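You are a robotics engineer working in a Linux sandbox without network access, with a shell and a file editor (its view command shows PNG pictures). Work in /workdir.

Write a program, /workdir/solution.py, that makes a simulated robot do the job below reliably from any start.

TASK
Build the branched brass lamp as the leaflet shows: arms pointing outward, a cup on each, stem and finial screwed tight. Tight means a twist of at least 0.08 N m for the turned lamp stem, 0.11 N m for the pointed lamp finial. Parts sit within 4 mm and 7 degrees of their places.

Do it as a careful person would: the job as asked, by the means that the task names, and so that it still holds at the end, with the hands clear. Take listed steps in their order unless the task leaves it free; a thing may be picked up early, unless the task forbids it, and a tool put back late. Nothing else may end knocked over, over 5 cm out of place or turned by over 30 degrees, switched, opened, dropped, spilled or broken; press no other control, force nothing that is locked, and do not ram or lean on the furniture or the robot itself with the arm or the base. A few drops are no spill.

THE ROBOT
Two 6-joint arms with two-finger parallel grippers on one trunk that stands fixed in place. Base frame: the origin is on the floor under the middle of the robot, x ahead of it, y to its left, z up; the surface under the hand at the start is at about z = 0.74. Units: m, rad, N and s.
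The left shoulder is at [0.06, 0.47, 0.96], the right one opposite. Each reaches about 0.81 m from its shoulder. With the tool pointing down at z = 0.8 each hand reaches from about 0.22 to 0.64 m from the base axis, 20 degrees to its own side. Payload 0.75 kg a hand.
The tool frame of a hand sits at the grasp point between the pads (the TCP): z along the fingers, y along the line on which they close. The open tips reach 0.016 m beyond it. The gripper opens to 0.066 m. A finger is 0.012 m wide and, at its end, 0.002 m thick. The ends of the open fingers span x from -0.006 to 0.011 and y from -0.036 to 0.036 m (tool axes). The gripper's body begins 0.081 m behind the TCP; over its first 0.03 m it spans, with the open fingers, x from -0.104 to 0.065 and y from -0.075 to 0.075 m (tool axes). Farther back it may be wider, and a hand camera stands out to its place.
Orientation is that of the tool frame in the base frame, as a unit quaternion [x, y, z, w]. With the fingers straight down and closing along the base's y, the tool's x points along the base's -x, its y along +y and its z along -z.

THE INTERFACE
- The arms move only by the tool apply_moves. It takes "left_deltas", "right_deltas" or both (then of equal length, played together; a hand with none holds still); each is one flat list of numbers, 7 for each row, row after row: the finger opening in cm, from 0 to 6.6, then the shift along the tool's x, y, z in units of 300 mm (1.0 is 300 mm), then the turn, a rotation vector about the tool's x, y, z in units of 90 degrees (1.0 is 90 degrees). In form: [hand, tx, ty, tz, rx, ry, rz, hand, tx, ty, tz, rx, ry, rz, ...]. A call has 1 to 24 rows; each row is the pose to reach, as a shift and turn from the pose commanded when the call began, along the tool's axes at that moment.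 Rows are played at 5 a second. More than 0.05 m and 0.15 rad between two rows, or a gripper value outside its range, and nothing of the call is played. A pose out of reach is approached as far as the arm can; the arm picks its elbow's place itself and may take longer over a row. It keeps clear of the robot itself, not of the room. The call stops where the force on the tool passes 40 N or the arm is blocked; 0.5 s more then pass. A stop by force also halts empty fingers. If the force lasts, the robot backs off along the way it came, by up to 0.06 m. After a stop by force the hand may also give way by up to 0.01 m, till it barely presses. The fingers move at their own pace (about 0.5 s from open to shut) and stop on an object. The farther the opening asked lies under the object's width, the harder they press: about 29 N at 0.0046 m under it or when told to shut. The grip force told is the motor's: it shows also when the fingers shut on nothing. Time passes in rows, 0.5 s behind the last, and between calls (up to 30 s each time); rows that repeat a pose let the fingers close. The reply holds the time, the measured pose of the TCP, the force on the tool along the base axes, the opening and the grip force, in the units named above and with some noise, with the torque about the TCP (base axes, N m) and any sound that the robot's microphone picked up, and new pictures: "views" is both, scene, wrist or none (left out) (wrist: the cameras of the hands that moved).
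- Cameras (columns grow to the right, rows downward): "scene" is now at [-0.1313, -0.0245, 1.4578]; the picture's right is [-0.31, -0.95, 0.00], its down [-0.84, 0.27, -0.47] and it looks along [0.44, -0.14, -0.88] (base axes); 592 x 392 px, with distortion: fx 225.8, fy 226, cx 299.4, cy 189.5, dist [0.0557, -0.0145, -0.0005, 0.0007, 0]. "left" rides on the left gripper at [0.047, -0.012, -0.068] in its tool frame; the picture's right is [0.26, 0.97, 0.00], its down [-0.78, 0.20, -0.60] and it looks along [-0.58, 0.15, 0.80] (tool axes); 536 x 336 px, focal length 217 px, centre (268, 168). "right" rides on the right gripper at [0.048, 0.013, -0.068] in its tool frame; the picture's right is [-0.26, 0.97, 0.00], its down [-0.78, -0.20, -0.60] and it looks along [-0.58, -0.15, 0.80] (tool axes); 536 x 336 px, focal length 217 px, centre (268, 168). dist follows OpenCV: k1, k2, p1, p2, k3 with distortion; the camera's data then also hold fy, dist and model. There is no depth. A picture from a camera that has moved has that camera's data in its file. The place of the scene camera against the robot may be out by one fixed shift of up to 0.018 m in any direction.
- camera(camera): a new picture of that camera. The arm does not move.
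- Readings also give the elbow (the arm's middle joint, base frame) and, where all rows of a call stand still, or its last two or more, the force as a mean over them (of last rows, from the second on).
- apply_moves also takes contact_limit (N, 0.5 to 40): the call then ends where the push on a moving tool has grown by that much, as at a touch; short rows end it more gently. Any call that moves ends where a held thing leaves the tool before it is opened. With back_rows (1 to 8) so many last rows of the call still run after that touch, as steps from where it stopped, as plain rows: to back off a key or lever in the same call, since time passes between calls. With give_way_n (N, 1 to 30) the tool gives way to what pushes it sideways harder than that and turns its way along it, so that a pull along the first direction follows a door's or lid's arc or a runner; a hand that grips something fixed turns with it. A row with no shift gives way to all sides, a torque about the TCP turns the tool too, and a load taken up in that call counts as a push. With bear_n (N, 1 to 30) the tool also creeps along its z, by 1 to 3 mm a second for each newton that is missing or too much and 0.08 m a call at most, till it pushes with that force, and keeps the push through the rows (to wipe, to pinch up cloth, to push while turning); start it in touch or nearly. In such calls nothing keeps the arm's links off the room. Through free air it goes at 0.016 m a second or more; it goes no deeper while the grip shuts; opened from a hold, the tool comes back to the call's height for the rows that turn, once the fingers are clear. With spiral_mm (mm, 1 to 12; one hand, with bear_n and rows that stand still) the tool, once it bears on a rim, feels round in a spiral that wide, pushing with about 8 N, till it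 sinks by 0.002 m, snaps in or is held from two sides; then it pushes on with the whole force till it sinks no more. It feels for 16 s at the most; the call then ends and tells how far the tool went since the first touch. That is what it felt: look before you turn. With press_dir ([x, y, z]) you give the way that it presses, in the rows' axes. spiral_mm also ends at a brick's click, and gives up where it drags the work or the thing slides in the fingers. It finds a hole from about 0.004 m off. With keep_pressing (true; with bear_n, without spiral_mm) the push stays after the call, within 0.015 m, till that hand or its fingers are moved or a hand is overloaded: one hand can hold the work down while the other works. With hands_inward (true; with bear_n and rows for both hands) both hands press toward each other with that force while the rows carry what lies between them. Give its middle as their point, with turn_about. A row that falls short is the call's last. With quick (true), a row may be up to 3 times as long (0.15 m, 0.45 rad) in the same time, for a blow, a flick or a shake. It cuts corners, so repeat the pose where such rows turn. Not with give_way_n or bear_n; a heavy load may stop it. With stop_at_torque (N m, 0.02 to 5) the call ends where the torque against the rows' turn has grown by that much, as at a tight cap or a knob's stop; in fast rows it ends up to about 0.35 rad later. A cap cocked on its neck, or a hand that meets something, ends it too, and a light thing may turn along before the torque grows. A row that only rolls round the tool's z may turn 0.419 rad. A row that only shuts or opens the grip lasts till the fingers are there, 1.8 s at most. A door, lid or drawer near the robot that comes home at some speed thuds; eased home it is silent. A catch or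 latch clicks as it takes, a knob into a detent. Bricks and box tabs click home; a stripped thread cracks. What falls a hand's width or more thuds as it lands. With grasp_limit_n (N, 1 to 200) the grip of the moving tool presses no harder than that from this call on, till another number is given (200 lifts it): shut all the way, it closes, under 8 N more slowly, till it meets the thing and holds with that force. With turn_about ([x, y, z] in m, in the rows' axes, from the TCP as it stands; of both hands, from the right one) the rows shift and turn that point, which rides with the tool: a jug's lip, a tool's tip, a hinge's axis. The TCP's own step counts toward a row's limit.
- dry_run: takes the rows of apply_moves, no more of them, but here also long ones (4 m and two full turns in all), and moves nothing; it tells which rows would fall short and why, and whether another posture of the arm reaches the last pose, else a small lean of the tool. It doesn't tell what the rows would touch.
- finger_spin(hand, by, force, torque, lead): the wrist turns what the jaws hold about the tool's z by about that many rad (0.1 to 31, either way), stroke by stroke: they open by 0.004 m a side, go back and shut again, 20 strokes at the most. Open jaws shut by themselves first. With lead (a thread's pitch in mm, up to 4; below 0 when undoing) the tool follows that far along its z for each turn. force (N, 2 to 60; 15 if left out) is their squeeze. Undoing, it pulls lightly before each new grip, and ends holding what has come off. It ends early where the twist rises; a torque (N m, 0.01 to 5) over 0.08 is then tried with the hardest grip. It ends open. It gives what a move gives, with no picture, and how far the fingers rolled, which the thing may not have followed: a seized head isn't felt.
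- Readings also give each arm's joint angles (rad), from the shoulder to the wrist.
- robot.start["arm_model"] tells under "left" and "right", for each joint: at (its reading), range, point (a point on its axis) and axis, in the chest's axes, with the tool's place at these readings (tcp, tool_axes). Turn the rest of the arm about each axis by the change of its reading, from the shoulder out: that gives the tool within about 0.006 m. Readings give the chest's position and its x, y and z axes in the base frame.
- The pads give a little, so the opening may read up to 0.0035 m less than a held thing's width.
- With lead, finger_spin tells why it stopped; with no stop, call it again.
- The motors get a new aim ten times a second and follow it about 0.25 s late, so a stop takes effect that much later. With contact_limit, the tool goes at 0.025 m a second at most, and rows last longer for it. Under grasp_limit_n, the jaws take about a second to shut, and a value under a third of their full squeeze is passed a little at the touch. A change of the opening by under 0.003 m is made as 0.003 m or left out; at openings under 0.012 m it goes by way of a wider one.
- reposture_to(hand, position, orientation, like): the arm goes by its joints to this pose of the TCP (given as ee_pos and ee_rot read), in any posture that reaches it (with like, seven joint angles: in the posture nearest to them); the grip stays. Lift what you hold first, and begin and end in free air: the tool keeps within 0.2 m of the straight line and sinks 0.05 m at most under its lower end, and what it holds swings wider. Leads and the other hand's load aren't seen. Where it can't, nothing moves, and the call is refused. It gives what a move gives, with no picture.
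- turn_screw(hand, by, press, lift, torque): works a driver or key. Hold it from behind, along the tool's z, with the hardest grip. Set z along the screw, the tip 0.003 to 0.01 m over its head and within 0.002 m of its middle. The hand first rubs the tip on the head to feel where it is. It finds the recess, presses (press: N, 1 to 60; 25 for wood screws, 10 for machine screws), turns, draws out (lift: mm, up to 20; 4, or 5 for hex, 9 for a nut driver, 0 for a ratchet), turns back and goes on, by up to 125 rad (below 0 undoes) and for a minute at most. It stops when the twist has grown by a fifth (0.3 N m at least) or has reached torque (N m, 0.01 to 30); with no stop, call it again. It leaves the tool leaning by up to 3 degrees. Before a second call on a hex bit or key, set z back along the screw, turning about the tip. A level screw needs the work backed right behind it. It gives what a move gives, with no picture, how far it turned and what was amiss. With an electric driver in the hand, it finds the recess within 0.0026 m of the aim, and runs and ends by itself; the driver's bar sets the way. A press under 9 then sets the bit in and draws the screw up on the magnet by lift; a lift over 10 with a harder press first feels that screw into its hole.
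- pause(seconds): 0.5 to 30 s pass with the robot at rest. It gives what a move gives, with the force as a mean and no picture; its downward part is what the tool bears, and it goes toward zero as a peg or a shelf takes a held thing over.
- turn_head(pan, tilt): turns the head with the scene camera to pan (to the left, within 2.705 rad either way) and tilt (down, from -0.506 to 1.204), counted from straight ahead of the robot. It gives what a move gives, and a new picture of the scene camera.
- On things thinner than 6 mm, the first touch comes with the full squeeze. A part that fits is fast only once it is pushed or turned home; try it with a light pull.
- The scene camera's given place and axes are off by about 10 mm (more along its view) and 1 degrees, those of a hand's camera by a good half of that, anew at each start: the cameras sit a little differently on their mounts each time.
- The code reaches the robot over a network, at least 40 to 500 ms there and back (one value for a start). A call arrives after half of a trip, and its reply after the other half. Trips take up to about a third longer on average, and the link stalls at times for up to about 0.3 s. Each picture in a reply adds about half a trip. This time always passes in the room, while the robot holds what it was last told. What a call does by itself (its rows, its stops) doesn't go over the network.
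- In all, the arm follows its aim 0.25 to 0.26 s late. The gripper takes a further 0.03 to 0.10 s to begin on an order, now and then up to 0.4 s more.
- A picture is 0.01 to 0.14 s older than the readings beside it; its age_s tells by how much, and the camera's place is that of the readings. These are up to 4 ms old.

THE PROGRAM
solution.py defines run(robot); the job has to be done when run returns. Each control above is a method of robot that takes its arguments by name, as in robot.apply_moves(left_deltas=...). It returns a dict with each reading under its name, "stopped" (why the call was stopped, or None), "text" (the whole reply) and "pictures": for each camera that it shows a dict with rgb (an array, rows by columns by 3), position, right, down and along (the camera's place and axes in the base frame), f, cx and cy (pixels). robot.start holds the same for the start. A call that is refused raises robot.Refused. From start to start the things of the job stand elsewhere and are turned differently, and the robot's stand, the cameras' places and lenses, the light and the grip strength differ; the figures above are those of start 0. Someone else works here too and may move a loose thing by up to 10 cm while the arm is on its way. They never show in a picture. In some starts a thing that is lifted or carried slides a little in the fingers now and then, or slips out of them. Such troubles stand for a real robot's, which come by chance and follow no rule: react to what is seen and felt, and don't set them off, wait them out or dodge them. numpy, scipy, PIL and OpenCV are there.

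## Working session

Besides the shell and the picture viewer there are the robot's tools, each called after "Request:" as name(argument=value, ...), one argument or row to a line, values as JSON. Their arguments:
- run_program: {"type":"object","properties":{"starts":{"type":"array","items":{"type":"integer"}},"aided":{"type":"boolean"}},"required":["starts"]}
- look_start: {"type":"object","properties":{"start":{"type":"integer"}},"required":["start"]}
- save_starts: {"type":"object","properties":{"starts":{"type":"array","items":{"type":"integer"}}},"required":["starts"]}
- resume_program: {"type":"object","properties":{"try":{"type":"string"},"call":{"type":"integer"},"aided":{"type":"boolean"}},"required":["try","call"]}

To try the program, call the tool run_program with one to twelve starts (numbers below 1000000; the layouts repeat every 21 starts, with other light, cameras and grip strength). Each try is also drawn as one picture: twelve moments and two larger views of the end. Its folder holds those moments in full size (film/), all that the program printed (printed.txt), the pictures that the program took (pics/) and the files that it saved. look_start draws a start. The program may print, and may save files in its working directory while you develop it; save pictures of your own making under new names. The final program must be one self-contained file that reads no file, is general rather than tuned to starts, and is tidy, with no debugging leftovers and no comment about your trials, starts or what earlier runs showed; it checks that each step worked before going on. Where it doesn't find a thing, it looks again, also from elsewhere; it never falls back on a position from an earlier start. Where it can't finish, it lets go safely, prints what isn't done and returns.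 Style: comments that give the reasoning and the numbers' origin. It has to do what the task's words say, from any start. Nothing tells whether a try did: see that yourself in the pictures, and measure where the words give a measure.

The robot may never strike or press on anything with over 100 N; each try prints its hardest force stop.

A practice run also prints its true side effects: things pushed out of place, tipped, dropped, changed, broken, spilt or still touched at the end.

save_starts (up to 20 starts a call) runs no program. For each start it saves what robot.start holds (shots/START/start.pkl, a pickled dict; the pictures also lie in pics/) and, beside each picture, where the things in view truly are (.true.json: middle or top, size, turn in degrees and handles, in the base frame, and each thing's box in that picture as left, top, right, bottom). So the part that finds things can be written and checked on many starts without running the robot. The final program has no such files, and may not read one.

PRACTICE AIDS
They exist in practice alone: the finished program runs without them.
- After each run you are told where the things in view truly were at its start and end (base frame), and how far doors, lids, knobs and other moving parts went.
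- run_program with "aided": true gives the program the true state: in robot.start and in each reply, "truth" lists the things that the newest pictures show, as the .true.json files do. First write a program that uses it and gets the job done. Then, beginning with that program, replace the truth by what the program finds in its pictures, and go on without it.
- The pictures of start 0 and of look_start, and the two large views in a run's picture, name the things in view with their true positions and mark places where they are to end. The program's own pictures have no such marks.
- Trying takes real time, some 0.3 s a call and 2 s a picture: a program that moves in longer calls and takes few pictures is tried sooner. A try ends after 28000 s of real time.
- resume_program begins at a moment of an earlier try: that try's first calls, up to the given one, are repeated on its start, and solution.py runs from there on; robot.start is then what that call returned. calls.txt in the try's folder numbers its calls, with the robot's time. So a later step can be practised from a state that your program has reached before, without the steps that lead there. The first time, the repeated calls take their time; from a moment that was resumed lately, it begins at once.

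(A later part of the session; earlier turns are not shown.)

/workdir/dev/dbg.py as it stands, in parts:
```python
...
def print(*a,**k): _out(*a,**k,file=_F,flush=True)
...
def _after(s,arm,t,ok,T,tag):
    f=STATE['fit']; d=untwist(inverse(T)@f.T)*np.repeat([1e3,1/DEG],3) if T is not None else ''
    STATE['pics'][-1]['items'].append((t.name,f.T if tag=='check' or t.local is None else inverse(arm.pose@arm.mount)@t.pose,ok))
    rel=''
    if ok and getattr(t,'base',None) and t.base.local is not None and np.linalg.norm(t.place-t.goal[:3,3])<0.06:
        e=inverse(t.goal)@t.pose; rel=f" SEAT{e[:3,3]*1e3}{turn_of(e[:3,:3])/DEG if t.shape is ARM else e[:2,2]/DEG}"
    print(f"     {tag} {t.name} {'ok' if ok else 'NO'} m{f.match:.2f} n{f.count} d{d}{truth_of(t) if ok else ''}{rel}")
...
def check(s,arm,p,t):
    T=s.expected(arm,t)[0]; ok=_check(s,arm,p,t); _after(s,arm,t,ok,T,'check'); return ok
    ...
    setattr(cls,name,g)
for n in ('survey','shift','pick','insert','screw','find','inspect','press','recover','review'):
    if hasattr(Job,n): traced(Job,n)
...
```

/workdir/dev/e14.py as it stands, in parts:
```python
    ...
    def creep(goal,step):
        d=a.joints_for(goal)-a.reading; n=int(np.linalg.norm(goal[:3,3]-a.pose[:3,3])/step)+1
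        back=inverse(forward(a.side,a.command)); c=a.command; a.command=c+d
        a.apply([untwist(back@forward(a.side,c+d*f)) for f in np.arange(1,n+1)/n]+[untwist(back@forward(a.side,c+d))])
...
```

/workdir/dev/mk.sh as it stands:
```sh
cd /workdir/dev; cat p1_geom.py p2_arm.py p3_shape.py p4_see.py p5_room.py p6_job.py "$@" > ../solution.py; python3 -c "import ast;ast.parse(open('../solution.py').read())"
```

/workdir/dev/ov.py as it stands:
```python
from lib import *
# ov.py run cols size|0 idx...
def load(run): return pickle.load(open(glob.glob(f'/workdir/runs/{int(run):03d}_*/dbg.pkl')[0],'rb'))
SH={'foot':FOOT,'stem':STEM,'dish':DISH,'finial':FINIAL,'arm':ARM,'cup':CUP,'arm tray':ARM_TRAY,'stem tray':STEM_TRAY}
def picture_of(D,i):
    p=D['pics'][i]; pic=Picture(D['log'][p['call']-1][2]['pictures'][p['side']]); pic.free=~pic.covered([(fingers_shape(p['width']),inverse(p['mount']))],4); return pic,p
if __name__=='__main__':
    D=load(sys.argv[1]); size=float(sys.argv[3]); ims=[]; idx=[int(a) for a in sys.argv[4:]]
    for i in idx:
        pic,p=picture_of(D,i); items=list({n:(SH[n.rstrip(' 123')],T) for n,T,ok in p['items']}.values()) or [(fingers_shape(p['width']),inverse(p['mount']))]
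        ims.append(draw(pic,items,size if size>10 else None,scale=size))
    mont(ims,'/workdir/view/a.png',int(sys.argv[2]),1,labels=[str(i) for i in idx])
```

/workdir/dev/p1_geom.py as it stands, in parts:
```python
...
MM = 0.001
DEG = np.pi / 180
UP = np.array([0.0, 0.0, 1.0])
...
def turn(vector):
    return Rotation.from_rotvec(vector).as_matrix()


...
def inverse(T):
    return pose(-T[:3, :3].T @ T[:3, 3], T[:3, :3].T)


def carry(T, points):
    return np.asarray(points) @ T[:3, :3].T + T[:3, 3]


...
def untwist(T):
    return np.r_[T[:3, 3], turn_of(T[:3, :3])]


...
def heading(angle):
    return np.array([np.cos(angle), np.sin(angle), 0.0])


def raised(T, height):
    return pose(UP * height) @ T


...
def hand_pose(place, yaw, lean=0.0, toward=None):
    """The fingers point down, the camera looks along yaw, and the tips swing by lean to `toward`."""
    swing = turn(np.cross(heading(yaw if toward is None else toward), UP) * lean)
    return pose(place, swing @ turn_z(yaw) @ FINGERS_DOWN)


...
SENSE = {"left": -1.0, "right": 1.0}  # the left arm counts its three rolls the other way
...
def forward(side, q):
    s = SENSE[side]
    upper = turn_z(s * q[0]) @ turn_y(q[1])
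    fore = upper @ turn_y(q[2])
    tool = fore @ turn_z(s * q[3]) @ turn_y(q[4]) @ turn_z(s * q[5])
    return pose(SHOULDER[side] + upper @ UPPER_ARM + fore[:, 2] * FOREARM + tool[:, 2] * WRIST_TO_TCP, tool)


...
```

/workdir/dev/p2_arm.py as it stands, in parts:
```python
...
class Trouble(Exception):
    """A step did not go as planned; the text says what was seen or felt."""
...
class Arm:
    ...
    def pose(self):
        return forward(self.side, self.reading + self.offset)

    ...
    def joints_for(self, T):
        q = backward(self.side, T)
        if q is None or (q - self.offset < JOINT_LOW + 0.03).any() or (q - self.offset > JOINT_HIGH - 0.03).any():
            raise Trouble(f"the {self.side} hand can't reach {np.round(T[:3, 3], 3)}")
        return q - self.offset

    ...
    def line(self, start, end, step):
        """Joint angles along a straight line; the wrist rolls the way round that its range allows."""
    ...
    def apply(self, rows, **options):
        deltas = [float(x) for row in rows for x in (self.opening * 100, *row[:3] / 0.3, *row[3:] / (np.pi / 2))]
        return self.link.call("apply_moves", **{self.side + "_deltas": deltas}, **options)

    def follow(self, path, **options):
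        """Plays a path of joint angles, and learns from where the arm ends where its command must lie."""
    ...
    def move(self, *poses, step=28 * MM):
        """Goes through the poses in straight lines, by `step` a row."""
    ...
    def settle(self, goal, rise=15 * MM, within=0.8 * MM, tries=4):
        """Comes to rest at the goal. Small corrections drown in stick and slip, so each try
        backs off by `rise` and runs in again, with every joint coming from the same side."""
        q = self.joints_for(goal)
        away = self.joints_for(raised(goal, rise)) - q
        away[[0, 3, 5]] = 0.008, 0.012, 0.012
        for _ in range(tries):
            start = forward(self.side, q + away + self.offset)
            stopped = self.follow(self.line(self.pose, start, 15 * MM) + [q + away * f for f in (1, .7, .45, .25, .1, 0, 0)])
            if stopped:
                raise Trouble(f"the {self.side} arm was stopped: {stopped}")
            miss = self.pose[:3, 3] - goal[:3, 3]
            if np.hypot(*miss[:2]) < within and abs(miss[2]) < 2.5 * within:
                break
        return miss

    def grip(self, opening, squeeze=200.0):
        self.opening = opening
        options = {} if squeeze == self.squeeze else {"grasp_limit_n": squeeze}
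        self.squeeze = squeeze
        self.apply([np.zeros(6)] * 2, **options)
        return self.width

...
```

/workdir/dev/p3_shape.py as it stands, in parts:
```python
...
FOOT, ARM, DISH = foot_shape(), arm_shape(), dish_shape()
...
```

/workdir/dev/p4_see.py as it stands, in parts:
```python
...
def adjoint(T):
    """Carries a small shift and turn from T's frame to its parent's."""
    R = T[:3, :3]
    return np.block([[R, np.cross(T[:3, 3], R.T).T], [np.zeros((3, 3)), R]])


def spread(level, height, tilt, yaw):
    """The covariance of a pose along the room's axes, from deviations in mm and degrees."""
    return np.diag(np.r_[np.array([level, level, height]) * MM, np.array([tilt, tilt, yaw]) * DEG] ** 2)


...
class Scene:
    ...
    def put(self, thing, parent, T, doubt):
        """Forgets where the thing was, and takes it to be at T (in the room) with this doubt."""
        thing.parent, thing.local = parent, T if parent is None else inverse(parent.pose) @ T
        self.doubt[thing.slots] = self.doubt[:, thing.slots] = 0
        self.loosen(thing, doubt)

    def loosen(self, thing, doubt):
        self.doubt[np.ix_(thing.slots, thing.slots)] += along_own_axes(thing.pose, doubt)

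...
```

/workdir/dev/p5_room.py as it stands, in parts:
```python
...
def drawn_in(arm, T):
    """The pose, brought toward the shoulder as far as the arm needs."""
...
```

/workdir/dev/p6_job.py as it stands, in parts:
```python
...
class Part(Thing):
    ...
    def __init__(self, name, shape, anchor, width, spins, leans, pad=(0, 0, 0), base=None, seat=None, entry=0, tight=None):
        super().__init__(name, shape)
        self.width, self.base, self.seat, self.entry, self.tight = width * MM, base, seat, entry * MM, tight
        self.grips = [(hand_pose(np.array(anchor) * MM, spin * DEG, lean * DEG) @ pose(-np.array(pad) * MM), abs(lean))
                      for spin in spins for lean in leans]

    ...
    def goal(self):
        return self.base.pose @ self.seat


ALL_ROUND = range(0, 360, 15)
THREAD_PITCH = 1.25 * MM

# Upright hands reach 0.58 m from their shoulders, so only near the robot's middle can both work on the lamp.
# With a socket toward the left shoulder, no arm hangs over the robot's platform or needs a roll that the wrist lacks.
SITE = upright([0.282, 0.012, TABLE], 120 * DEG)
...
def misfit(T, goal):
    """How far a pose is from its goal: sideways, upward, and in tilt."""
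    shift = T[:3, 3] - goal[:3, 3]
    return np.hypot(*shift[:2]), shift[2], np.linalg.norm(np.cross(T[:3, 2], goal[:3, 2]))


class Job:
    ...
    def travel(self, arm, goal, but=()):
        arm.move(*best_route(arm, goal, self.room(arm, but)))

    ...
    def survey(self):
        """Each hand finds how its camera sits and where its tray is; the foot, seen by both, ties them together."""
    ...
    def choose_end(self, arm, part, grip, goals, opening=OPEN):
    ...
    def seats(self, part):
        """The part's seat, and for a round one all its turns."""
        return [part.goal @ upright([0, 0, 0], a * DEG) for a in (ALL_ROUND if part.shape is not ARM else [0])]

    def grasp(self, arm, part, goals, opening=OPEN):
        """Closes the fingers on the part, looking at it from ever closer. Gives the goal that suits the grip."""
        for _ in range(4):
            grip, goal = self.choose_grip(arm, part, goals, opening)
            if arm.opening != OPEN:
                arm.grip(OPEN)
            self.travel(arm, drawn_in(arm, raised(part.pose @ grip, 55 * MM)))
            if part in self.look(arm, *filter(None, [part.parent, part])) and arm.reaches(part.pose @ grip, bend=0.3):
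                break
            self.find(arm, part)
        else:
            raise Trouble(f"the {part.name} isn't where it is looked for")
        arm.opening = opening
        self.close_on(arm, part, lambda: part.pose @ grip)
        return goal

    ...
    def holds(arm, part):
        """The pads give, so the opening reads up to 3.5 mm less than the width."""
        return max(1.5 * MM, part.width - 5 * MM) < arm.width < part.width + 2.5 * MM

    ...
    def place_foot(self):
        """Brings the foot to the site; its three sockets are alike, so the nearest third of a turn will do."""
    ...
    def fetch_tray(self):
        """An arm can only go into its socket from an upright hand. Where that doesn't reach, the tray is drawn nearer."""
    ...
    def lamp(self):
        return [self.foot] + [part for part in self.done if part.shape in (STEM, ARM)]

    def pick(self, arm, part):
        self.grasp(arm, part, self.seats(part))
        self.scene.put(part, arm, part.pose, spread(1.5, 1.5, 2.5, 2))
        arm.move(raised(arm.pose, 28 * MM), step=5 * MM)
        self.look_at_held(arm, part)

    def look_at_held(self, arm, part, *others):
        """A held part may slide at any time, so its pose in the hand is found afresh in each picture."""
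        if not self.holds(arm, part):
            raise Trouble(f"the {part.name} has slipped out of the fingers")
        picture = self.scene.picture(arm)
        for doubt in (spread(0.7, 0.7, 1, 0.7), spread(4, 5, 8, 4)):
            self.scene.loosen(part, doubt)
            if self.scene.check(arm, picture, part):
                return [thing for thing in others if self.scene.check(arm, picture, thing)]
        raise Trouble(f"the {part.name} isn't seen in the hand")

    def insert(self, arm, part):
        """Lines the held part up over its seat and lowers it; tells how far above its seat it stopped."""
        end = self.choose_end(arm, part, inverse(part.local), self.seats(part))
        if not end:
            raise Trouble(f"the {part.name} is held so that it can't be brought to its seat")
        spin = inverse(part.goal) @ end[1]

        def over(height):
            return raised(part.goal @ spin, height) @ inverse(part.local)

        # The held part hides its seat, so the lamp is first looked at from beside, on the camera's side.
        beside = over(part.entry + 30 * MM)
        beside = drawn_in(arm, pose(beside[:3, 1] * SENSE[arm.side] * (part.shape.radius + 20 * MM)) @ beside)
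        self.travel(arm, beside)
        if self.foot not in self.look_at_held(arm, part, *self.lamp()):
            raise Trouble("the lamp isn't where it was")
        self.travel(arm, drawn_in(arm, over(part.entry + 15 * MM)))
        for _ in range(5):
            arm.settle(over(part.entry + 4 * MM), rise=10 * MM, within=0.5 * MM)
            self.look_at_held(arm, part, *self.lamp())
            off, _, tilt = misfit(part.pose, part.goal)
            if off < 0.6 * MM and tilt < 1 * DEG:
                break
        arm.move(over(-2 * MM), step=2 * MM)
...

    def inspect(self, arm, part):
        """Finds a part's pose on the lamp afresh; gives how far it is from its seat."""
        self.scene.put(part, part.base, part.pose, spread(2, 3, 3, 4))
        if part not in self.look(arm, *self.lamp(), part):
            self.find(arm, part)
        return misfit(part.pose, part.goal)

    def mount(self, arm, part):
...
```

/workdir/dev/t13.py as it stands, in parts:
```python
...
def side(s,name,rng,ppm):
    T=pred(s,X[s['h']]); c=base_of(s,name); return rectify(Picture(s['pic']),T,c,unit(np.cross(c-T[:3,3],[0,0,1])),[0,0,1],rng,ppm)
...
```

```bash
cd /workdir/dev; python3 - <<'E'
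import re
s=open('p2_arm.py').read()
s=s.replace('''        away[[0, 3, 5]] = 0.008, 0.012, 0.012
        for _ in range(tries):
            start = forward(self.side, q + away + self.offset)
            stopped = self.follow(self.line(self.pose, start, 15 * MM) + [q + away * f for f in (1, .7, .45, .25, .1, 0, 0)])
''','''        away[[0, 3, 5]] = 0.008, -0.012, 0.012  # shoulder and forearm come from opposite sides, so their creep cancels
        for _ in range(tries):
            start = forward(self.side, q + away + self.offset)
            stopped = self.follow(self.line(self.pose, start, 15 * MM) + [q + away * f**1.5 for f in (*np.linspace(1, 0, 12), 0)])
''')
s=s.replace('''    def grip(self, opening''','''    def creep(self, shift, axes=None):
        """Goes on slowly from a descent. The joints are pushed that way already, so the command just moves along."""
        step = self.joints_for(pose(self.pose[:3, 3] + shift, self.pose[:3, :3] if axes is None else axes)) - self.reading
        n = min(int(np.linalg.norm(shift) / (0.6 * MM)) + 2, 22)
        back = inverse(forward(self.side, self.command))
        stopped = self.apply([untwist(back @ forward(self.side, self.command + step * min(k / n, 1))) for k in range(1, n + 2)])["stopped"]
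        self.command = self.reading if stopped else self.command + step

    def grip(self, opening''')
open('p2_arm.py','w').write(s)

s=open('p6_job.py').read()
a=s.index('    def pick(self'); b=s.index('    def inspect(self')
s=s[:a]+'''    def pick(self, arm, part):
        self.grasp(arm, part, self.seats(part))
        # The pads centre the part between them, and square an arm, whose sides are flat.
        axes = inverse(arm.pose) @ part.pose
        squared_up = turn(np.cross(axes[:3, 1], [0, np.sign(axes[1, 1]), 0])) if part.shape is ARM else np.eye(3)
        local = pose(axes=squared_up) @ axes
        local[1, 3] -= carry(local, part.anchor)[1]
        self.scene.put(part, arm, arm.pose @ local, spread(0, 0, 0, 0))
        self.loosen_held(arm, part, 1.5, 3, 0.25, 0.4 if part.shape is ARM else 2.5)
        arm.move(raised(arm.pose, 28 * MM), step=5 * MM)
        self.look_at_held(arm, part)

    def loosen_held(self, arm, part, slide, swing, aside, skew):
        """A held part slides along the pads and swings about the line on which they close (mm, degrees);
        it can hardly move aside or askew."""
        doubt = np.diag(np.r_[np.array([slide, aside, slide]) * MM, np.array([skew, swing, skew]) * DEG] ** 2)
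        lever = adjoint(pose(carry(arm.pose, [0, 0, 10 * MM]) - part.place, arm.pose[:3, :3]))
        self.scene.loosen(part, lever @ doubt @ lever.T)

    def look_at_held(self, arm, part, *others):
        """A held part may slide at any time, so its pose in the hand is found afresh in each picture."""
        if not self.holds(arm, part):
            raise Trouble(f"the {part.name} has slipped out of the fingers")
        picture = self.scene.picture(arm)
        skew = 0.05 if part.shape is ARM else 0.3
        for doubt in ((0.5, 1.5, 0.03, skew), (4, 9, 0.3, 5 * skew), (8, 20, 0.5, 10 * skew)):
            self.loosen_held(arm, part, *doubt)
            if self.scene.check(arm, picture, part):
                return [thing for thing in others if self.scene.check(arm, picture, thing)]
        raise Trouble(f"the {part.name} isn't seen in the hand")

    def insert(self, arm, part):
        """Lines the held part up over its seat and lowers it; tells how far above its seat it stopped."""
        end = self.choose_end(arm, part, inverse(part.local), self.seats(part))
        if not end:
            raise Trouble(f"the {part.name} is held so that it can't be brought to its seat")
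        spin = inverse(part.goal) @ end[1]

        def over(height):
            return raised(part.goal @ spin, height) @ inverse(part.local)

        # The held part hides its seat, so the lamp is first looked at from beside, on the camera's side.
        beside = over(part.entry + 30 * MM)
        beside = drawn_in(arm, pose(beside[:3, 1] * SENSE[arm.side] * (part.shape.radius + 20 * MM)) @ beside)
        self.travel(arm, beside)
        if self.foot not in self.look_at_held(arm, part, *self.lamp()):
            raise Trouble("the lamp isn't where it was")
        self.travel(arm, drawn_in(arm, over(part.entry + 15 * MM)))
        self.look_at_held(arm, part, *self.lamp())
        for k in range(9):
            # Should the pictures be a little wrong, later tries aim at points round the middle.
            aim = 0.8 * MM * heading(k * 135 * DEG) * (k > 1)
            for _ in range(3):
                arm.settle(pose(aim) @ over(part.entry + 3 * MM), rise=9 * MM, within=0.7 * MM, tries=3)
                self.look_at_held(arm, part, *self.lamp())
                if np.hypot(*(part.astray - aim)[:2]) < 0.9 * MM and misfit(part.pose, part.goal)[2] < 1.5 * DEG:
                    break
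            if self.lower(arm, part, part.entry - 3.5 * MM, 1.7 * MM, aim):
                self.lower(arm, part, 0, 4 * MM)
                return part.astray[2]
            arm.move(raised(arm.pose, 8 * MM), step=3 * MM)
        raise Trouble(f"the {part.name} doesn't go onto its seat")

    def lower(self, arm, part, height, step, aim=np.zeros(3)):
        """Lowers the held part to a height over its seat. Gives up where it stays 3 mm behind: that is a push
        of about 2.5 N, under which an arm begins to swing in the fingers."""
        meant = part.astray[2]
        while part.astray[2] > height:
            arm.creep(np.r_[0.7 * (aim - part.astray)[:2], -step])
            self.look_at_held(arm, part, *self.lamp())
            meant = min(meant - step, part.astray[2])
            if part.astray[2] > meant + 3 * MM:
                return False
        return True

'''+s[b:]
s=s.replace('''        self.width, self.base, self.seat, self.entry, self.tight = width * MM, base, seat, entry * MM, tight
''','''        self.width, self.base, self.seat, self.entry, self.tight = width * MM, base, seat, entry * MM, tight
        self.anchor = np.array(anchor) * MM
''').replace("hand_pose(np.array(anchor) * MM, spin","hand_pose(self.anchor, spin")
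s=s.replace('''        return self.base.pose @ self.seat
''','''        return self.base.pose @ self.seat

    @property
    def astray(self):
        """Where its lowest point is, from where that should end."""
        lowest = UP * self.shape.low[2]
        return carry(self.pose, lowest) - carry(self.goal, lowest)
''')
open('p6_job.py','w').write(s)

s=open('dbg.py').read()
s=s.replace('''rel=f" SEAT{e[:3,3]*1e3}''','''rel=f" SEAT{t.goal[:3,:3].T@t.astray*1e3}''')
s=s.replace("'press','recover','review')","'press','recover','review','lower')")
open('dbg.py','w').write(s)
E
cat > e13.py <<'E'
def main(j):
    j.survey(); j.fetch_tray(); j.place_foot(); j.mount(j.right,j.stem)
    for b in j.branches: j.mount(j.left,b)
E
cat > sum.sh <<'E'
# sum.sh file from-pattern : compact view (held part lines only)
awk -v pat="$2" '$0~pat{on=1} on' $1 | grep -v "check foot ok\|check stem ok.*SEAT\[ *-\?0\.[0-9 ] *-\?0\.[0-9 ] *-\?0\.[0-9 ]*\]" | sed 's/  */ /g; s/\[ /[/g; s/ \]/]/g' | awk '/^#[0-9]+ pic/{printf "\n%s %s %s %s", $1,$2,$3,substr($0,index($0,"w")); next} /^ check/{sub(/^ check/,""); sub(/ n[0-9]+ d\[[^]]*\]/,""); printf " |%s",$0; next} {printf "\n%s",$0}' | cut -c1-${3:-170}
E
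sh mk.sh dbg.py e13.py
```

```text
(no output)
```

Request:
run_program(
  starts=[1],
  aided=true,
)

```text
start 1: the program ran to its end; ended at 333 s after 150 calls; force stops 0; side effects: none; picture: runs/026_start1/film.png
truly, at the start (base frame, m): brass lamp foot middle [0.444, -0.23, 0.783], turned -107.0 degrees; curved lamp arm middle [0.537, 0.065, 0.773], turned -5.0 degrees; small lamp cup middle [0.439, 0.081, 0.76], turned -95.0 degrees; curved lamp arm middle [0.532, 0.01, 0.773], turned -5.0 degrees; small lamp cup middle [0.433, 0.019, 0.76], turned -95.0 degrees; curved lamp arm middle [0.527, -0.045, 0.773], turned -5.0 degrees; small lamp cup middle [0.427, -0.042, 0.76], turned -95.0 degrees; five-spout lamp dish middle [0.451, -0.421, 0.756], turned -90.0 degrees; turned lamp stem middle [0.552, -0.381, 0.795], turned -90.0 degrees; pointed lamp finial middle [0.551, -0.461, 0.772], turned -90.0 degrees; lamp arm tray middle [0.493, 0.014, 0.753], turned -95.0 degrees; lamp stem tray middle [0.493, -0.421, 0.748], turned -90.0 degrees
truly, at the end (base frame, m): brass lamp foot middle [0.292, 0.007, 0.783], turned -88.0 degrees; curved lamp arm middle [0.494, 0.198, 0.771], turned 2.0 degrees; small lamp cup middle [0.409, 0.204, 0.76], turned -88.0 degrees; curved lamp arm middle [0.511, 0.146, 0.773], turned 4.0 degrees; small lamp cup middle [0.412, 0.143, 0.76], turned -88.0 degrees; curved lamp arm middle [0.513, 0.091, 0.773], turned 4.0 degrees; small lamp cup middle [0.414, 0.081, 0.76], turned -88.0 degrees; five-spout lamp dish middle [0.45, -0.421, 0.756], turned -90.0 degrees; turned lamp stem middle [0.292, 0.007, 0.866], turned -42.0 degrees; pointed lamp finial middle [0.55, -0.462, 0.772], turned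 -90.0 degrees; lamp arm tray middle [0.472, 0.144, 0.753], turned -88.0 degrees; lamp stem tray middle [0.492, -0.421, 0.748], turned -90.0 degrees; rosewood cloth box middle [0.517, 0.615, 0.768], turned -90.0 degrees
ble(f"the {self.side} arm was stopped: {stopped}")
<run_path>.Trouble: the left arm was stopped: stopped in row 4 (left hand): the held thing left the tool; the commanded pose is now the measured one
```

```bash
cd /workdir; sh dev/sum.sh runs/026*/dbg.txt "pick arm 1" | head -70
```

```text
== #135 pick arm 1 cpu8
#138 pic35 l w66.0 F[-7.9, 4.6, 1.3]  | arm tray ok m0.63 err[-8.5 4.2 0.6] tilt 0 | arm 1 NO m0.90
== #138 find arm 1 cpu8
#141 pic36 l w66.0 F[6.7, -4.8, 0.2]  | arm tray ok m0.72 err[-8.8 4.4 0.6] tilt 0 | arm 1 ok m0.80 err[-10.7 4.4 -0.3] tilt 0
#144 pic37 l w66.0 F[-4.2, 3.3, 0.6]  | arm tray ok m0.65 err[-8.3 5.2 0.7] tilt 0 | arm 1 ok m0.91 err[-8.9 5. -1.] tilt 0
#146 pic38 l w66.0 F[1.7, -0.8, 3.4]  | arm 1 ok m0.91 err[-8.3 4.3 -0.8] tilt 0
#149 pic39 l w9.6 F[0.2, -0.2, -5.2]  | arm 1 ok m0.98 err[-7.9 4.5 0.3] tilt 0
== #149 insert arm 1 cpu9
 #150 apply_moves stopped in row 4 (left hand): the held thing left the tool; the comman stopped in row 4 (left hand): the held thing left the tool; the commanded pose is
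Traceback (most recent call last):
 File "solution.py", line 1231, in insert
 self.travel(arm, beside)
 ~~~~~~~~~~~^^^^^^^^^^^^^
 File "solution.py", line 968, in travel
 arm.move(*best_route(arm, goal, self.room(arm, but)))
 ~~~~~~~~^^^^^^^^^^^^^^^^^^^^^^^^^^^^^^^^^^^^^^^^^^^^^
 File "solution.py", line 259, in move
 raise Trouble(f"the {self.side} arm was stopped: {stopped}")
<run_path>.Trouble: the left arm was stopped: stopped in row 4 (left hand): the held thing left the tool; the commanded pose is now the measured one

offsets [-0.5 -0.1 -0. -0.2 3. -0.1] [1.3 1.1 -1.8 -2.4 1.8 1.6] calls 150 pics 40 cpu9
```

View /workdir/runs/026_start1/film.png

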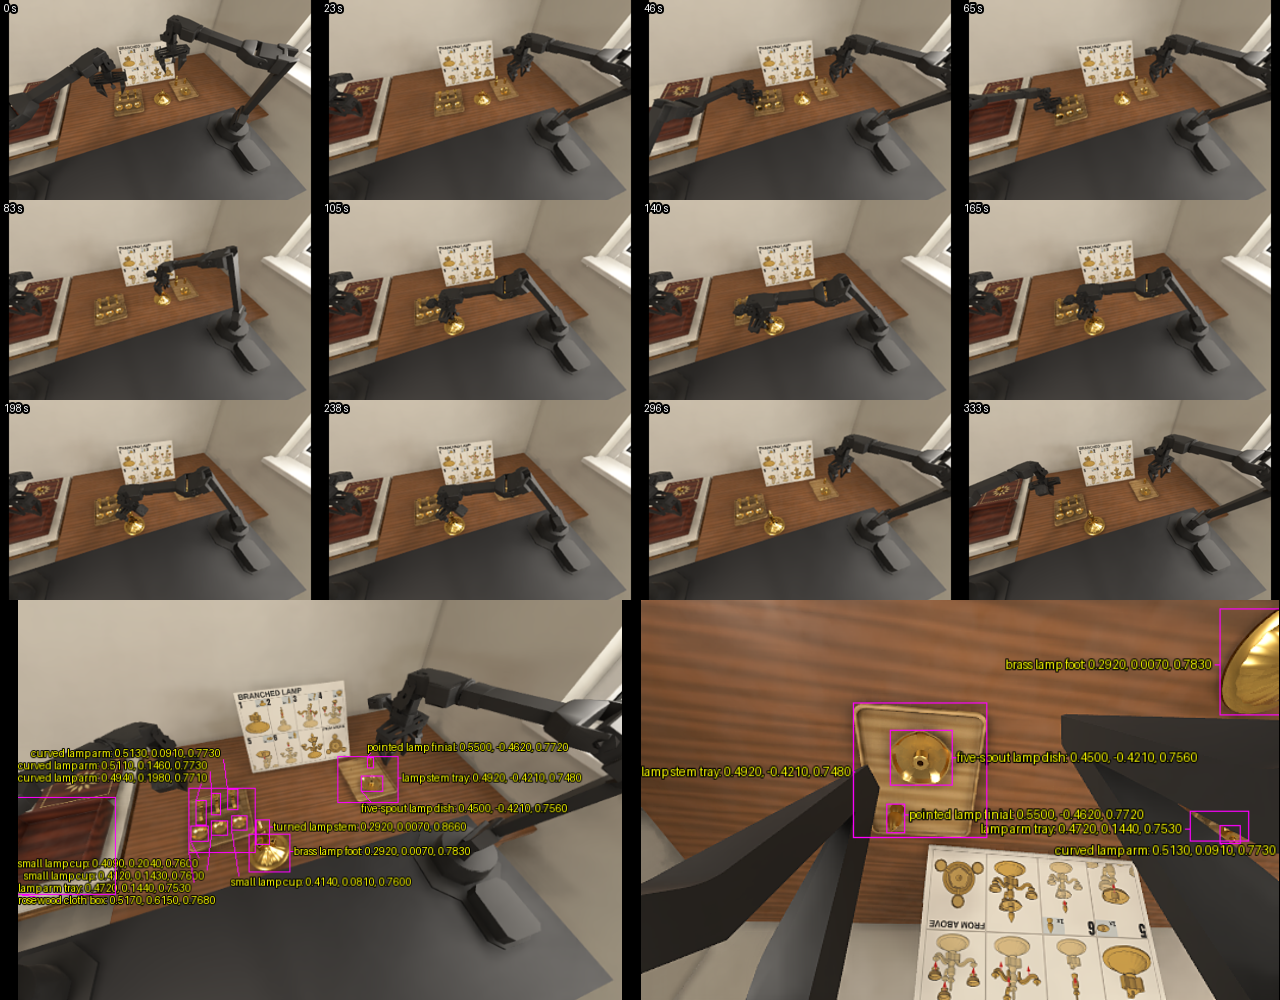

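```bash
cd /workdir/dev; grep -n "pic35" -A3 ../runs/026*/dbg.txt | cut -c1-200; python3 - <<'E'
from ov import *
D=load(26); L=D['log']
n,k,o=L[149]; rows=np.reshape(k['left_deltas'],(-1,7)); print(rows[:6,1:4]*300,rows[:6,4:]*90); print(L[148][2]['left_ee_pos'],o['text'][:700])
E
```

```text
117:#138 pic35 l t304 at[479.6 203.  836.7] w66.0 F[-7.9, 4.6, 1.3] 
118-     check arm tray ok m0.63 n595 d[ 0.6 -1.8  1.2  0.3  2.   0.1] err[-8.5  4.2  0.6] tilt 0
119-     check arm 1 NO m0.90 n126 d[ 2.   0.3  1.8 -0.   1.   1.7]
120-== #138 find arm 1 cpu8
[[   0.2     0.59  -25.17]
 [   0.68    1.52  -51.13]
 [   1.15    2.45  -77.08]
 [   1.62    3.37 -103.02]
 [ -25.82    1.41  -99.33]
 [ -50.21    0.35  -99.98]] [[ 0.1  -0.08  0.24]
 [ 0.1  -0.09  0.08]
 [ 0.09 -0.09  0.09]
 [ 0.08 -0.1   0.11]
 [ 0.31 -0.58  0.2 ]
 [ 0.24 -0.64  0.19]]
[0.4908, 0.196, 0.8094] time: 332.7
left_ee_pos: [0.4916, 0.1957, 0.8973]
left_ee_rot: [0.999, 0.024, 0.013, 0.019]
left_ft_force: [5.2, -4.5, 1.2]
left_wrist_torque: [0.14, 0.11, -0.01]
left_gripper_width: 0.0
left_grasp_force: 24.4
left_joint angles: [0.56, 0.579, 0.0, 1.269, 0.017, 1.251, -2.539]
left_elbow: [0.2411, 0.3561, 1.1792]
right_ee_pos: [0.3188, -0.3819, 1.0156]
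right_ee_rot: [-0.175, 0.984, 0.031, 0.011]
right_ft_force: [-0.2, 0.1, -0.9]
right_wrist_torque: [-0.03, -0.11, 0.0]
right_gripper_width: 0.066
right_grasp_force: 0.0
right_joint angles: [0.284, -0.29, 0.0, 2.026, 0.061, 1.377, -0.08]
right_elbow: [0.0331, -0.478, 1.2651]
left joints allow a turn about the tool's z of: [0.524, -5.585]
chest po
```

```bash
cd /workdir/dev; python3 - <<'E'
s=open('p6_job.py').read()
s=s.replace('''            self.travel(arm, drawn_in(arm, raised(part.pose @ grip, 55 * MM)))
            if part in self.look''','''            self.travel(arm, drawn_in(arm, raised(part.pose @ grip, 55 * MM)))
            self.scene.loosen(part, spread(1.5, 0.5, 0.5, 2))
            if part in self.look''')
open('p6_job.py','w').write(s)
E
sh mk.sh dbg.py
```

```text
(no output)
```

Request:
run_program(
  starts=[0,2],
  aided=true,
)

```text
start 0: the program ran to its end; ended at 566 s after 256 calls; force stops 0; side effects: lamp arm is still touched; picture: runs/027_start0/film.png
truly, at the start (base frame, m): brass lamp foot middle [0.445, -0.034, 0.783], turned -77.0 degrees; curved lamp arm middle [0.526, 0.252, 0.773], turned 3.0 degrees; small lamp cup middle [0.426, 0.254, 0.76], turned -87.0 degrees; curved lamp arm middle [0.529, 0.197, 0.773], turned 3.0 degrees; small lamp cup middle [0.429, 0.192, 0.76], turned -87.0 degrees; curved lamp arm middle [0.531, 0.142, 0.773], turned 3.0 degrees; small lamp cup middle [0.432, 0.131, 0.76], turned -87.0 degrees; five-spout lamp dish middle [0.441, -0.259, 0.756], turned -94.0 degrees; turned lamp stem middle [0.543, -0.225, 0.795], turned -94.0 degrees; pointed lamp finial middle [0.538, -0.305, 0.772], turned -94.0 degrees; lamp arm tray middle [0.489, 0.195, 0.753], turned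 -87.0 degrees; lamp stem tray middle [0.483, -0.262, 0.748], turned -94.0 degrees
truly, at the end (base frame, m): brass lamp foot middle [0.284, 0.007, 0.783], turned -122.0 degrees; curved lamp arm middle [0.342, 0.0, 0.847], turned -7.0 degrees; small lamp cup middle [0.426, 0.254, 0.76], turned -87.0 degrees; curved lamp arm middle [0.528, 0.198, 0.773], turned 3.0 degrees; small lamp cup middle [0.429, 0.192, 0.76], turned -87.0 degrees; curved lamp arm middle [0.531, 0.143, 0.773], turned 3.0 degrees; small lamp cup middle [0.432, 0.131, 0.76], turned -87.0 degrees; five-spout lamp dish middle [0.439, -0.26, 0.756], turned -94.0 degrees; turned lamp stem middle [0.284, 0.007, 0.866], turned -61.0 degrees; pointed lamp finial middle [0.537, -0.306, 0.772], turned -93.0 degrees; lamp arm tray middle [0.489, 0.196, 0.753], turned -87.0 degrees; lamp stem tray middle [0.481, -0.262, 0.748], turned -93.0 degrees; branched lamp leaflet middle [0.733, -0.008, 0.873], turned -88.0 degrees
Traceback (most recent call last):
  File "solution.py", line 1249, in insert
    raise Trouble(f"the {part.name} doesn't go onto its seat")
<run_path>.Trouble: the arm 1 doesn't go onto its seat

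start 2: the program ran to its end; ended at 79 s after 42 calls; force stops 1, the hardest at 43 N; side effects: arm tray is still touched; picture: runs/027_start2/film.png
truly, at the start (base frame, m): brass lamp foot middle [0.501, -0.017, 0.783], turned -114.0 degrees; curved lamp arm middle [0.586, 0.269, 0.773], turned -5.0 degrees; small lamp cup middle [0.487, 0.284, 0.76], turned -95.0 degrees; curved lamp arm middle [0.581, 0.214, 0.773], turned -5.0 degrees; small lamp cup middle [0.482, 0.222, 0.76], turned -95.0 degrees; curved lamp arm middle [0.577, 0.16, 0.773], turned -5.0 degrees; small lamp cup middle [0.477, 0.161, 0.76], turned -95.0 degrees; five-spout lamp dish middle [0.493, -0.259, 0.756], turned -71.0 degrees; turned lamp stem middle [0.575, -0.189, 0.795], turned -71.0 degrees; pointed lamp finial middle [0.6, -0.265, 0.772], turned -71.0 degrees; lamp arm tray middle [0.542, 0.217, 0.753], turned -95.0 degrees
truly, at the end (base frame, m): brass lamp foot middle [0.501, -0.017, 0.783], turned -114.0 degrees; curved lamp arm middle [0.587, 0.269, 0.773], turned -5.0 degrees; small lamp cup middle [0.485, 0.281, 0.76], turned -95.0 degrees; curved lamp arm middle [0.582, 0.214, 0.773], turned -5.0 degrees; small lamp cup middle [0.483, 0.222, 0.76], turned -95.0 degrees; curved lamp arm middle [0.578, 0.159, 0.773], turned -5.0 degrees; small lamp cup middle [0.478, 0.16, 0.76], turned -95.0 degrees; five-spout lamp dish middle [0.493, -0.259, 0.756], turned -71.0 degrees; turned lamp stem middle [0.575, -0.189, 0.795], turned -71.0 degrees; pointed lamp finial middle [0.6, -0.265, 0.772], turned -71.0 degrees; lamp arm tray middle [0.543, 0.217, 0.753], turned -95.0 degrees; lamp stem tray middle [0.532, -0.246, 0.748], turned -71.0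 degrees
ath>.Trouble: the left arm was stopped: stopped in row 6 (left hand): the force on the tool passed its limit at 43 N (the readings are from after the stop); the commanded pose is now the measured one
```

```bash
cd /workdir; sh dev/sum.sh runs/027_start0/dbg.txt "insert arm 1" | head -50; tail -n 8 runs/027_start2/dbg.txt | cut -c1-200
```

```text
== #120 insert arm 1 cpu7
#122 pic35 l w9.6 F[-4.2, 6.6, -1.8]  | arm 1 ok m0.94 err[5.6 -7. 2.1] tilt 2 | stem ok m0.96 err[1.6 1.1 0.9] tilt 0 SEAT[2.3 0.9 0.4][1.1 0.6]
#124 pic36 l w9.6 F[-4.6, 8.4, -2.0]  | arm 1 ok m0.93 err[1. -2.9 -1.6] tilt 2 SEAT[3.3 0.9 34.4][-0. -0.3 0.] | stem ok m0.96 err[4.6 -1.6 0.6] tilt 0 SEAT[2.2 0.8 0.1]
#128 pic37 l w9.6 F[-2.6, 3.3, 0.4]  | arm 1 ok m0.96 err[2.6 -3.3 -1.2] tilt 1 SEAT[-0.3 0.7 22.1][0. 0.2 -0.2] | stem ok m0.93 err[5. -2. 0.4] tilt 0 SEAT[2.1 0.7 -0.1]
#130 pic38 l w9.6 F[-0.2, 1.4, 0.4]  | arm 1 ok m0.96 err[2.7 -2.7 -1.2] tilt 2 SEAT[-0.5 0.6 22.9][0.1 -0.1 0.] | stem ok m0.93 err[5.2 -2.2 0.4] tilt 0 SEAT[2.1 0.7 -0.
== #130 lower arm 1 cpu8
#132 pic39 l w9.6 F[-1.0, 0.8, 1.6]  | arm 1 ok m0.97 err[3.5 -3.1 -1.] tilt 2 SEAT[0.2 0.3 22.1][-0. -0.2 0.2] | stem ok m0.93 err[5.5 -2.3 0.4] tilt 0 SEAT[2.1 0.7 -0.1
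#134 pic40 l w9.6 F[-0.7, 2.1, 1.7]  | arm 1 ok m0.94 err[4. -2.9 -1.] tilt 2 SEAT[0.4 0.5 19.1][0.1 -0.1 0.4] | stem ok m0.93 err[5.6 -2.3 0.4] tilt 0 SEAT[2.1 0.6 -0.1]
#136 pic41 l w9.6 F[0.7, -1.0, 1.7]  | arm 1 ok m0.94 err[3.3 -2.7 -1.4] tilt 2 SEAT[0.6 -0.4 18.6][-0.2 -0.4 0.5] | stem ok m0.96 err[5.7 -2.3 0.4] tilt 0 SEAT[2.1 0.6 -
#138 pic42 l w9.6 F[-1.2, 0.0, 3.8]  | arm 1 ok m0.94 err[3.3 -2.6 -0.8] tilt 2 SEAT[0.5 -0.3 18.2][-0.2 -0.4 0.6] | stem ok m0.93 err[5.8 -2.4 0.4] tilt 0 SEAT[2.1 0.6 -
#140 pic43 l w9.6 F[1.3, -3.4, 6.6]  | arm 1 ok m0.95 err[3.3 -2.8 -1.4] tilt 1 SEAT[1.1 -0.5 18.1][-0.4 0.3 0.7] | stem ok m0.96 err[5.9 -2.4 0.4] tilt 0 SEAT[2.1 0.6 -0
#144 pic44 l w9.6 F[-2.3, 4.3, 0.2]  | arm 1 ok m0.96 err[3.7 -2.1 -1.4] tilt 1 SEAT[-0.6 0.7 22.][0.1 0.3 -0.1] | stem ok m0.90 err[5.9 -2.3 0.4] tilt 0 SEAT[2.1 0.5 -0.
== #144 lower arm 1 cpu9
#146 pic45 l w9.6 F[-2.9, 3.7, 0.9]  | arm 1 ok m0.94 err[4.5 -2. -0.6] tilt 1 SEAT[0.1 0.7 20.8][0.1 0.3 0.1] | stem ok m0.92 err[6. -2.4 0.5] tilt 0 SEAT[2.1 0.5 0.][1.
#148 pic46 l w9.6 F[0.3, -1.8, 1.3]  | arm 1 ok m0.96 err[3.9 -2.7 -0.9] tilt 1 SEAT[1.7 -1.2 18.5][-0.4 0.2 0.2] | stem NO m0.00
#150 pic47 l w9.6 F[3.5, -6.2, 6.1]  | arm 1 ok m0.92 err[3.7 -2.7 -1.5] tilt 1 SEAT[1.8 -1.2 17.7][-0.7 1.6 0.2] | stem NO m0.00
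#152 pic48 l w9.6 F[3.2, -6.2, 3.7]  | arm 1 ok m0.90 err[3.5 -2. -2.] tilt 3 SEAT[1.8 -1. 17.7][-1.2 3.8 0.8] | stem ok m0.96 err[6. -2.3 0.5] tilt 0 SEAT[2.1 0.5 0.][1.
#154 pic49 l w9.6 F[6.0, -9.5, 6.2]  | arm 1 ok m0.93 err[3.1 -2.1 -1.9] tilt 3 SEAT[1.3 -0.3 17.8][-1.2 3.9 1.] | stem ok m0.96 err[6. -2.3 0.5] tilt 0 SEAT[2.1 0.5 0.1]
#159 pic50 l w9.6 F[0.5, -2.2, 1.4]  | arm 1 ok m0.91 err[3.6 -2.2 -1.6] tilt 1 SEAT[-0.8 -0.7 22.8][0. 0.2 0.2] | stem ok m0.97 err[5.5 -2.2 0.5] tilt 0 SEAT[2.1 0.5 0.1
#162 pic51 l w9.6 F[-0.3, -0.1, 1.3]  | arm 1 ok m0.91 err[3.2 -2.2 -1.4] tilt 1 SEAT[0.4 -0.7 21.][0.2 0.2 -0.] | stem ok m0.96 err[5.5 -2.2 0.5] tilt 0 SEAT[2.1 0.5 0.1
== #162 lower arm 1 cpu10
#164 pic52 l w9.6 F[-1.8, 3.0, 1.1]  | arm 1 ok m0.92 err[2.8 -1.6 -1.6] tilt 1 SEAT[-0.1 -0.1 19.9][0.4 0.3 0.1] | stem ok m0.96 err[5.5 -2.1 0.5] tilt 0 SEAT[2.1 0.5 0.
#166 pic53 l w9.6 F[-0.2, 0.6, 2.2]  | arm 1 ok m0.91 err[2.9 -1.8 -1.6] tilt 1 SEAT[0.1 -0.4 17.9][0.4 0.3 0.1] | stem ok m0.96 err[5.3 -2. 0.5] tilt 0 SEAT[2.1 0.4 0.1]
#168 pic54 l w9.6 F[-1.8, 1.0, 2.8]  | arm 1 ok m0.89 err[3.1 -1. -1.4] tilt 1 SEAT[0.4 -0.8 18.][0.3 0.2 0.2] | stem ok m1.00 err[5.2 -2. 0.5] tilt 0 SEAT[2. 0.4 0.1][1.
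#170 pic55 l w9.6 F[0.7, -0.6, 5.1]  | arm 1 ok m0.92 err[3.7 -1. -1.1] tilt 1 SEAT[1.2 -2. 18.3][-0.1 0.1 0.2] | stem NO m0.00
#175 pic56 l w9.6 F[0.5, -2.2, 1.9]  | arm 1 ok m0.91 err[3.2 -1.2 -1.1] tilt 1 SEAT[-0.4 0.8 21.1][0.1 -0.2 0.1] | stem ok m0.96 err[5.3 -1.9 0.5] tilt 0 SEAT[2. 0.4 0.1
#179 pic57 l w9.6 F[1.0, -0.4, 0.8]  | arm 1 ok m0.90 err[3.2 -0.9 -1.2] tilt 1 SEAT[0.6 0.3 22.][-0.1 -0.1 -0.2] | stem ok m1.00 err[5.3 -1.9 0.5] tilt 0 SEAT[2. 0.4 0.1
== #179 lower arm 1 cpu11
#181 pic58 l w9.6 F[0.5, -2.2, 1.7]  | arm 1 ok m0.90 err[3.4 -1.6 -0.9] tilt 1 SEAT[0.7 0.5 20.4][-0.1 0. -0.1] | stem ok m0.93 err[5.3 -1.9 0.5] tilt 0 SEAT[2. 0.3 0.1]
#183 pic59 l w9.6 F[-0.1, 0.7, 1.6]  | arm 1 ok m0.91 err[3.2 -1.3 -1.5] tilt 1 SEAT[0.5 0.8 18.8][-0. 0. -0.1] | stem ok m0.97 err[5.4 -1.9 0.5] tilt 0 SEAT[2. 0.3 0.1][
#185 pic60 l w9.6 F[0.3, -1.1, 2.4]  | arm 1 ok m0.86 err[3.7 -0.5 -1.2] tilt 1 SEAT[0.9 0.5 18.][-0.1 -0.1 -0.1] | stem ok m0.96 err[5.4 -1.8 0.5] tilt 0 SEAT[2. 0.3 0.1
#187 pic61 l w9.6 F[0.8, -1.7, 6.9]  | arm 1 ok m0.92 err[4. -0.7 -1.4] tilt 0 SEAT[0.9 0.2 18.3][-0.3 0.8 -0.] | stem ok m1.00 err[5.3 -1.8 0.5] tilt 0 SEAT[2. 0.3 0.1][
#190 pic62 l w9.6 F[0.7, -2.5, 1.6]  | arm 1 ok m0.90 err[3.7 -0.7 -0.9] tilt 1 SEAT[-0.9 0. 23.3][0. -0.2 0.] | stem ok m1.00 err[5.3 -1.7 0.5] tilt 0 SEAT[2. 0.3 0.1][1
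== #190 lower arm 1 cpu12
#192 pic63 l w9.6 F[0.6, -1.8, 1.9]  | arm 1 ok m0.92 err[4. -0.2 -1.3] tilt 1 SEAT[-0.7 0.5 21.9][0. -0.2 -0.] | stem ok m1.00 err[5.3 -1.7 0.5] tilt 0 SEAT[2. 0.3 0.1][
#194 pic64 l w9.6 F[-1.6, 1.8, 1.1]  | arm 1 ok m0.89 err[3.7 -1.1 -1.8] tilt 1 SEAT[-1. 0.6 19.5][0.1 0. 0.] | stem ok m1.00 err[5.3 -1.7 0.5] tilt 0 SEAT[2. 0.3 0.1][1.
#196 pic65 l w9.6 F[-0.9, 0.2, 0.9]  | arm 1 ok m0.92 err[3.7 -0.3 -1.2] tilt 1 SEAT[-1.1 0.3 18.2][0.1 0.3 0.1] | stem ok m1.00 err[5.3 -1.6 0.5] tilt 0 SEAT[2. 0.3 0.1]
#198 pic66 l w9.6 F[-0.2, -1.2, 4.8]  | arm 1 ok m0.93 err[3.4 -0.2 -1.3] tilt 1 SEAT[-0.4 -0.6 18.1][-0.2 0.3 -0.] | stem ok m1.00 err[5.3 -1.6 0.5] tilt 0 SEAT[2. 0.3 0
#200 pic67 l w9.6 F[0.6, -3.0, 6.7]  | arm 1 ok m0.92 err[3.1 -0.8 -0.9] tilt 1 SEAT[0. -1.4 18.1][-0.5 1.2 0.] | stem ok m1.00 err[5.3 -1.6 0.5] tilt 0 SEAT[2. 0.3 0.1][
#204 pic68 l w9.6 F[-1.3, 3.2, 0.1]  | arm 1 ok m0.92 err[4.2 -0.4 -0.7] tilt 1 SEAT[0.4 -0.6 20.6][-0.2 0.1 -0.2] | stem ok m1.00 err[5.3 -1.6 0.5] tilt 0 SEAT[2. 0.2 0.
== #204 lower arm 1 cpu12
#206 pic69 l w9.6 F[-1.2, 2.3, 0.8]  | arm 1 ok m0.93 err[3.9 -0.2 -1.4] tilt 1 SEAT[0. -0.4 20.1][-0.1 0.4 -0.3] | stem ok m1.00 err[5.3 -1.6 0.5] tilt 0 SEAT[2. 0.2 0.1
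#208 pic70 l w9.6 F[-1.0, 1.6, 0.1]  | arm 1 ok m0.92 err[3.2 -0.7 -1.5] tilt 1 SEAT[0.2 0.1 18.1][0.1 0.7 -0.2] | stem ok m1.00 err[5.4 -1.6 0.5] tilt 0 SEAT[2. 0.2 0.1]
#210 pic71 l w9.6 F[-0.2, 1.5, 2.3]  | arm 1 ok m0.93 err[3.8 -0.6 -1.2] tilt 1 SEAT[0.9 -0.9 18.2][-0.1 0.3 -0.2] | stem ok m1.00 err[5.4 -1.6 0.5] tilt 0 SEAT[2. 0.2 0.
#212 pic72 l w9.6 F[-1.5, 1.6, 3.8]  | arm 1 ok m0.92 err[3.9 0.2 -1.2] tilt 1 SEAT[1. -1.2 18.3][-0.2 0.4 -0.] | stem ok m1.00 err[5.5 -1.5 0.5] tilt 0 SEAT[2. 0.2 0.1][
#217 pic73 l w9.6 F[-0.6, 2.2, 1.5]  | arm 1 ok m0.92 err[3.3 0.3 -0.7] tilt 1 SEAT[0.3 0.9 22.6][-0.1 0.1 0.] | stem ok m0.96 err[5.4 -1.5 0.5] tilt 0 SEAT[2. 0.2 0.1][1
== #217 lower arm 1 cpu13
#219 pic74 l w9.6 F[0.5, -0.7, 1.1]  | arm 1 ok m0.90 err[3.8 -0.5 -1.] tilt 1 SEAT[0.8 1. 21.3][-0. 0.1 0.1] | stem ok m1.00 err[5.4 -1.5 0.5] tilt 0 SEAT[2. 0.2 0.1][1.
#221 pic75 l w9.6 F[0.9, -0.6, 1.4]  | arm 1 ok m0.93 err[3.2 0.7 -1.2] tilt 1 SEAT[0.2 1.1 20.2][0. 0.2 0.1] | stem ok m1.00 err[5.4 -1.4 0.5] tilt 0 SEAT[1.9 0.2 0.][1.
  File "solution.py", line 1095, in close_on
    arm.settle(aim())
    ~~~~~~~~~~^^^^^^^
  File "solution.py", line 271, in settle
    raise Trouble(f"the {self.side} arm was stopped: {stopped}")
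<run_path>.Trouble: the left arm was stopped: stopped in row 6 (left hand): the force on the tool passed its limit at 43 N (the readings are from after the stop); the commanded pose is now the measure

offsets [ 2.  -0.6 -2.8  0.9  3.3 -4.4] [ 2.   0.1  0.2 -2.1  1.3 -3. ] calls 42 pics 19 cpu8
```

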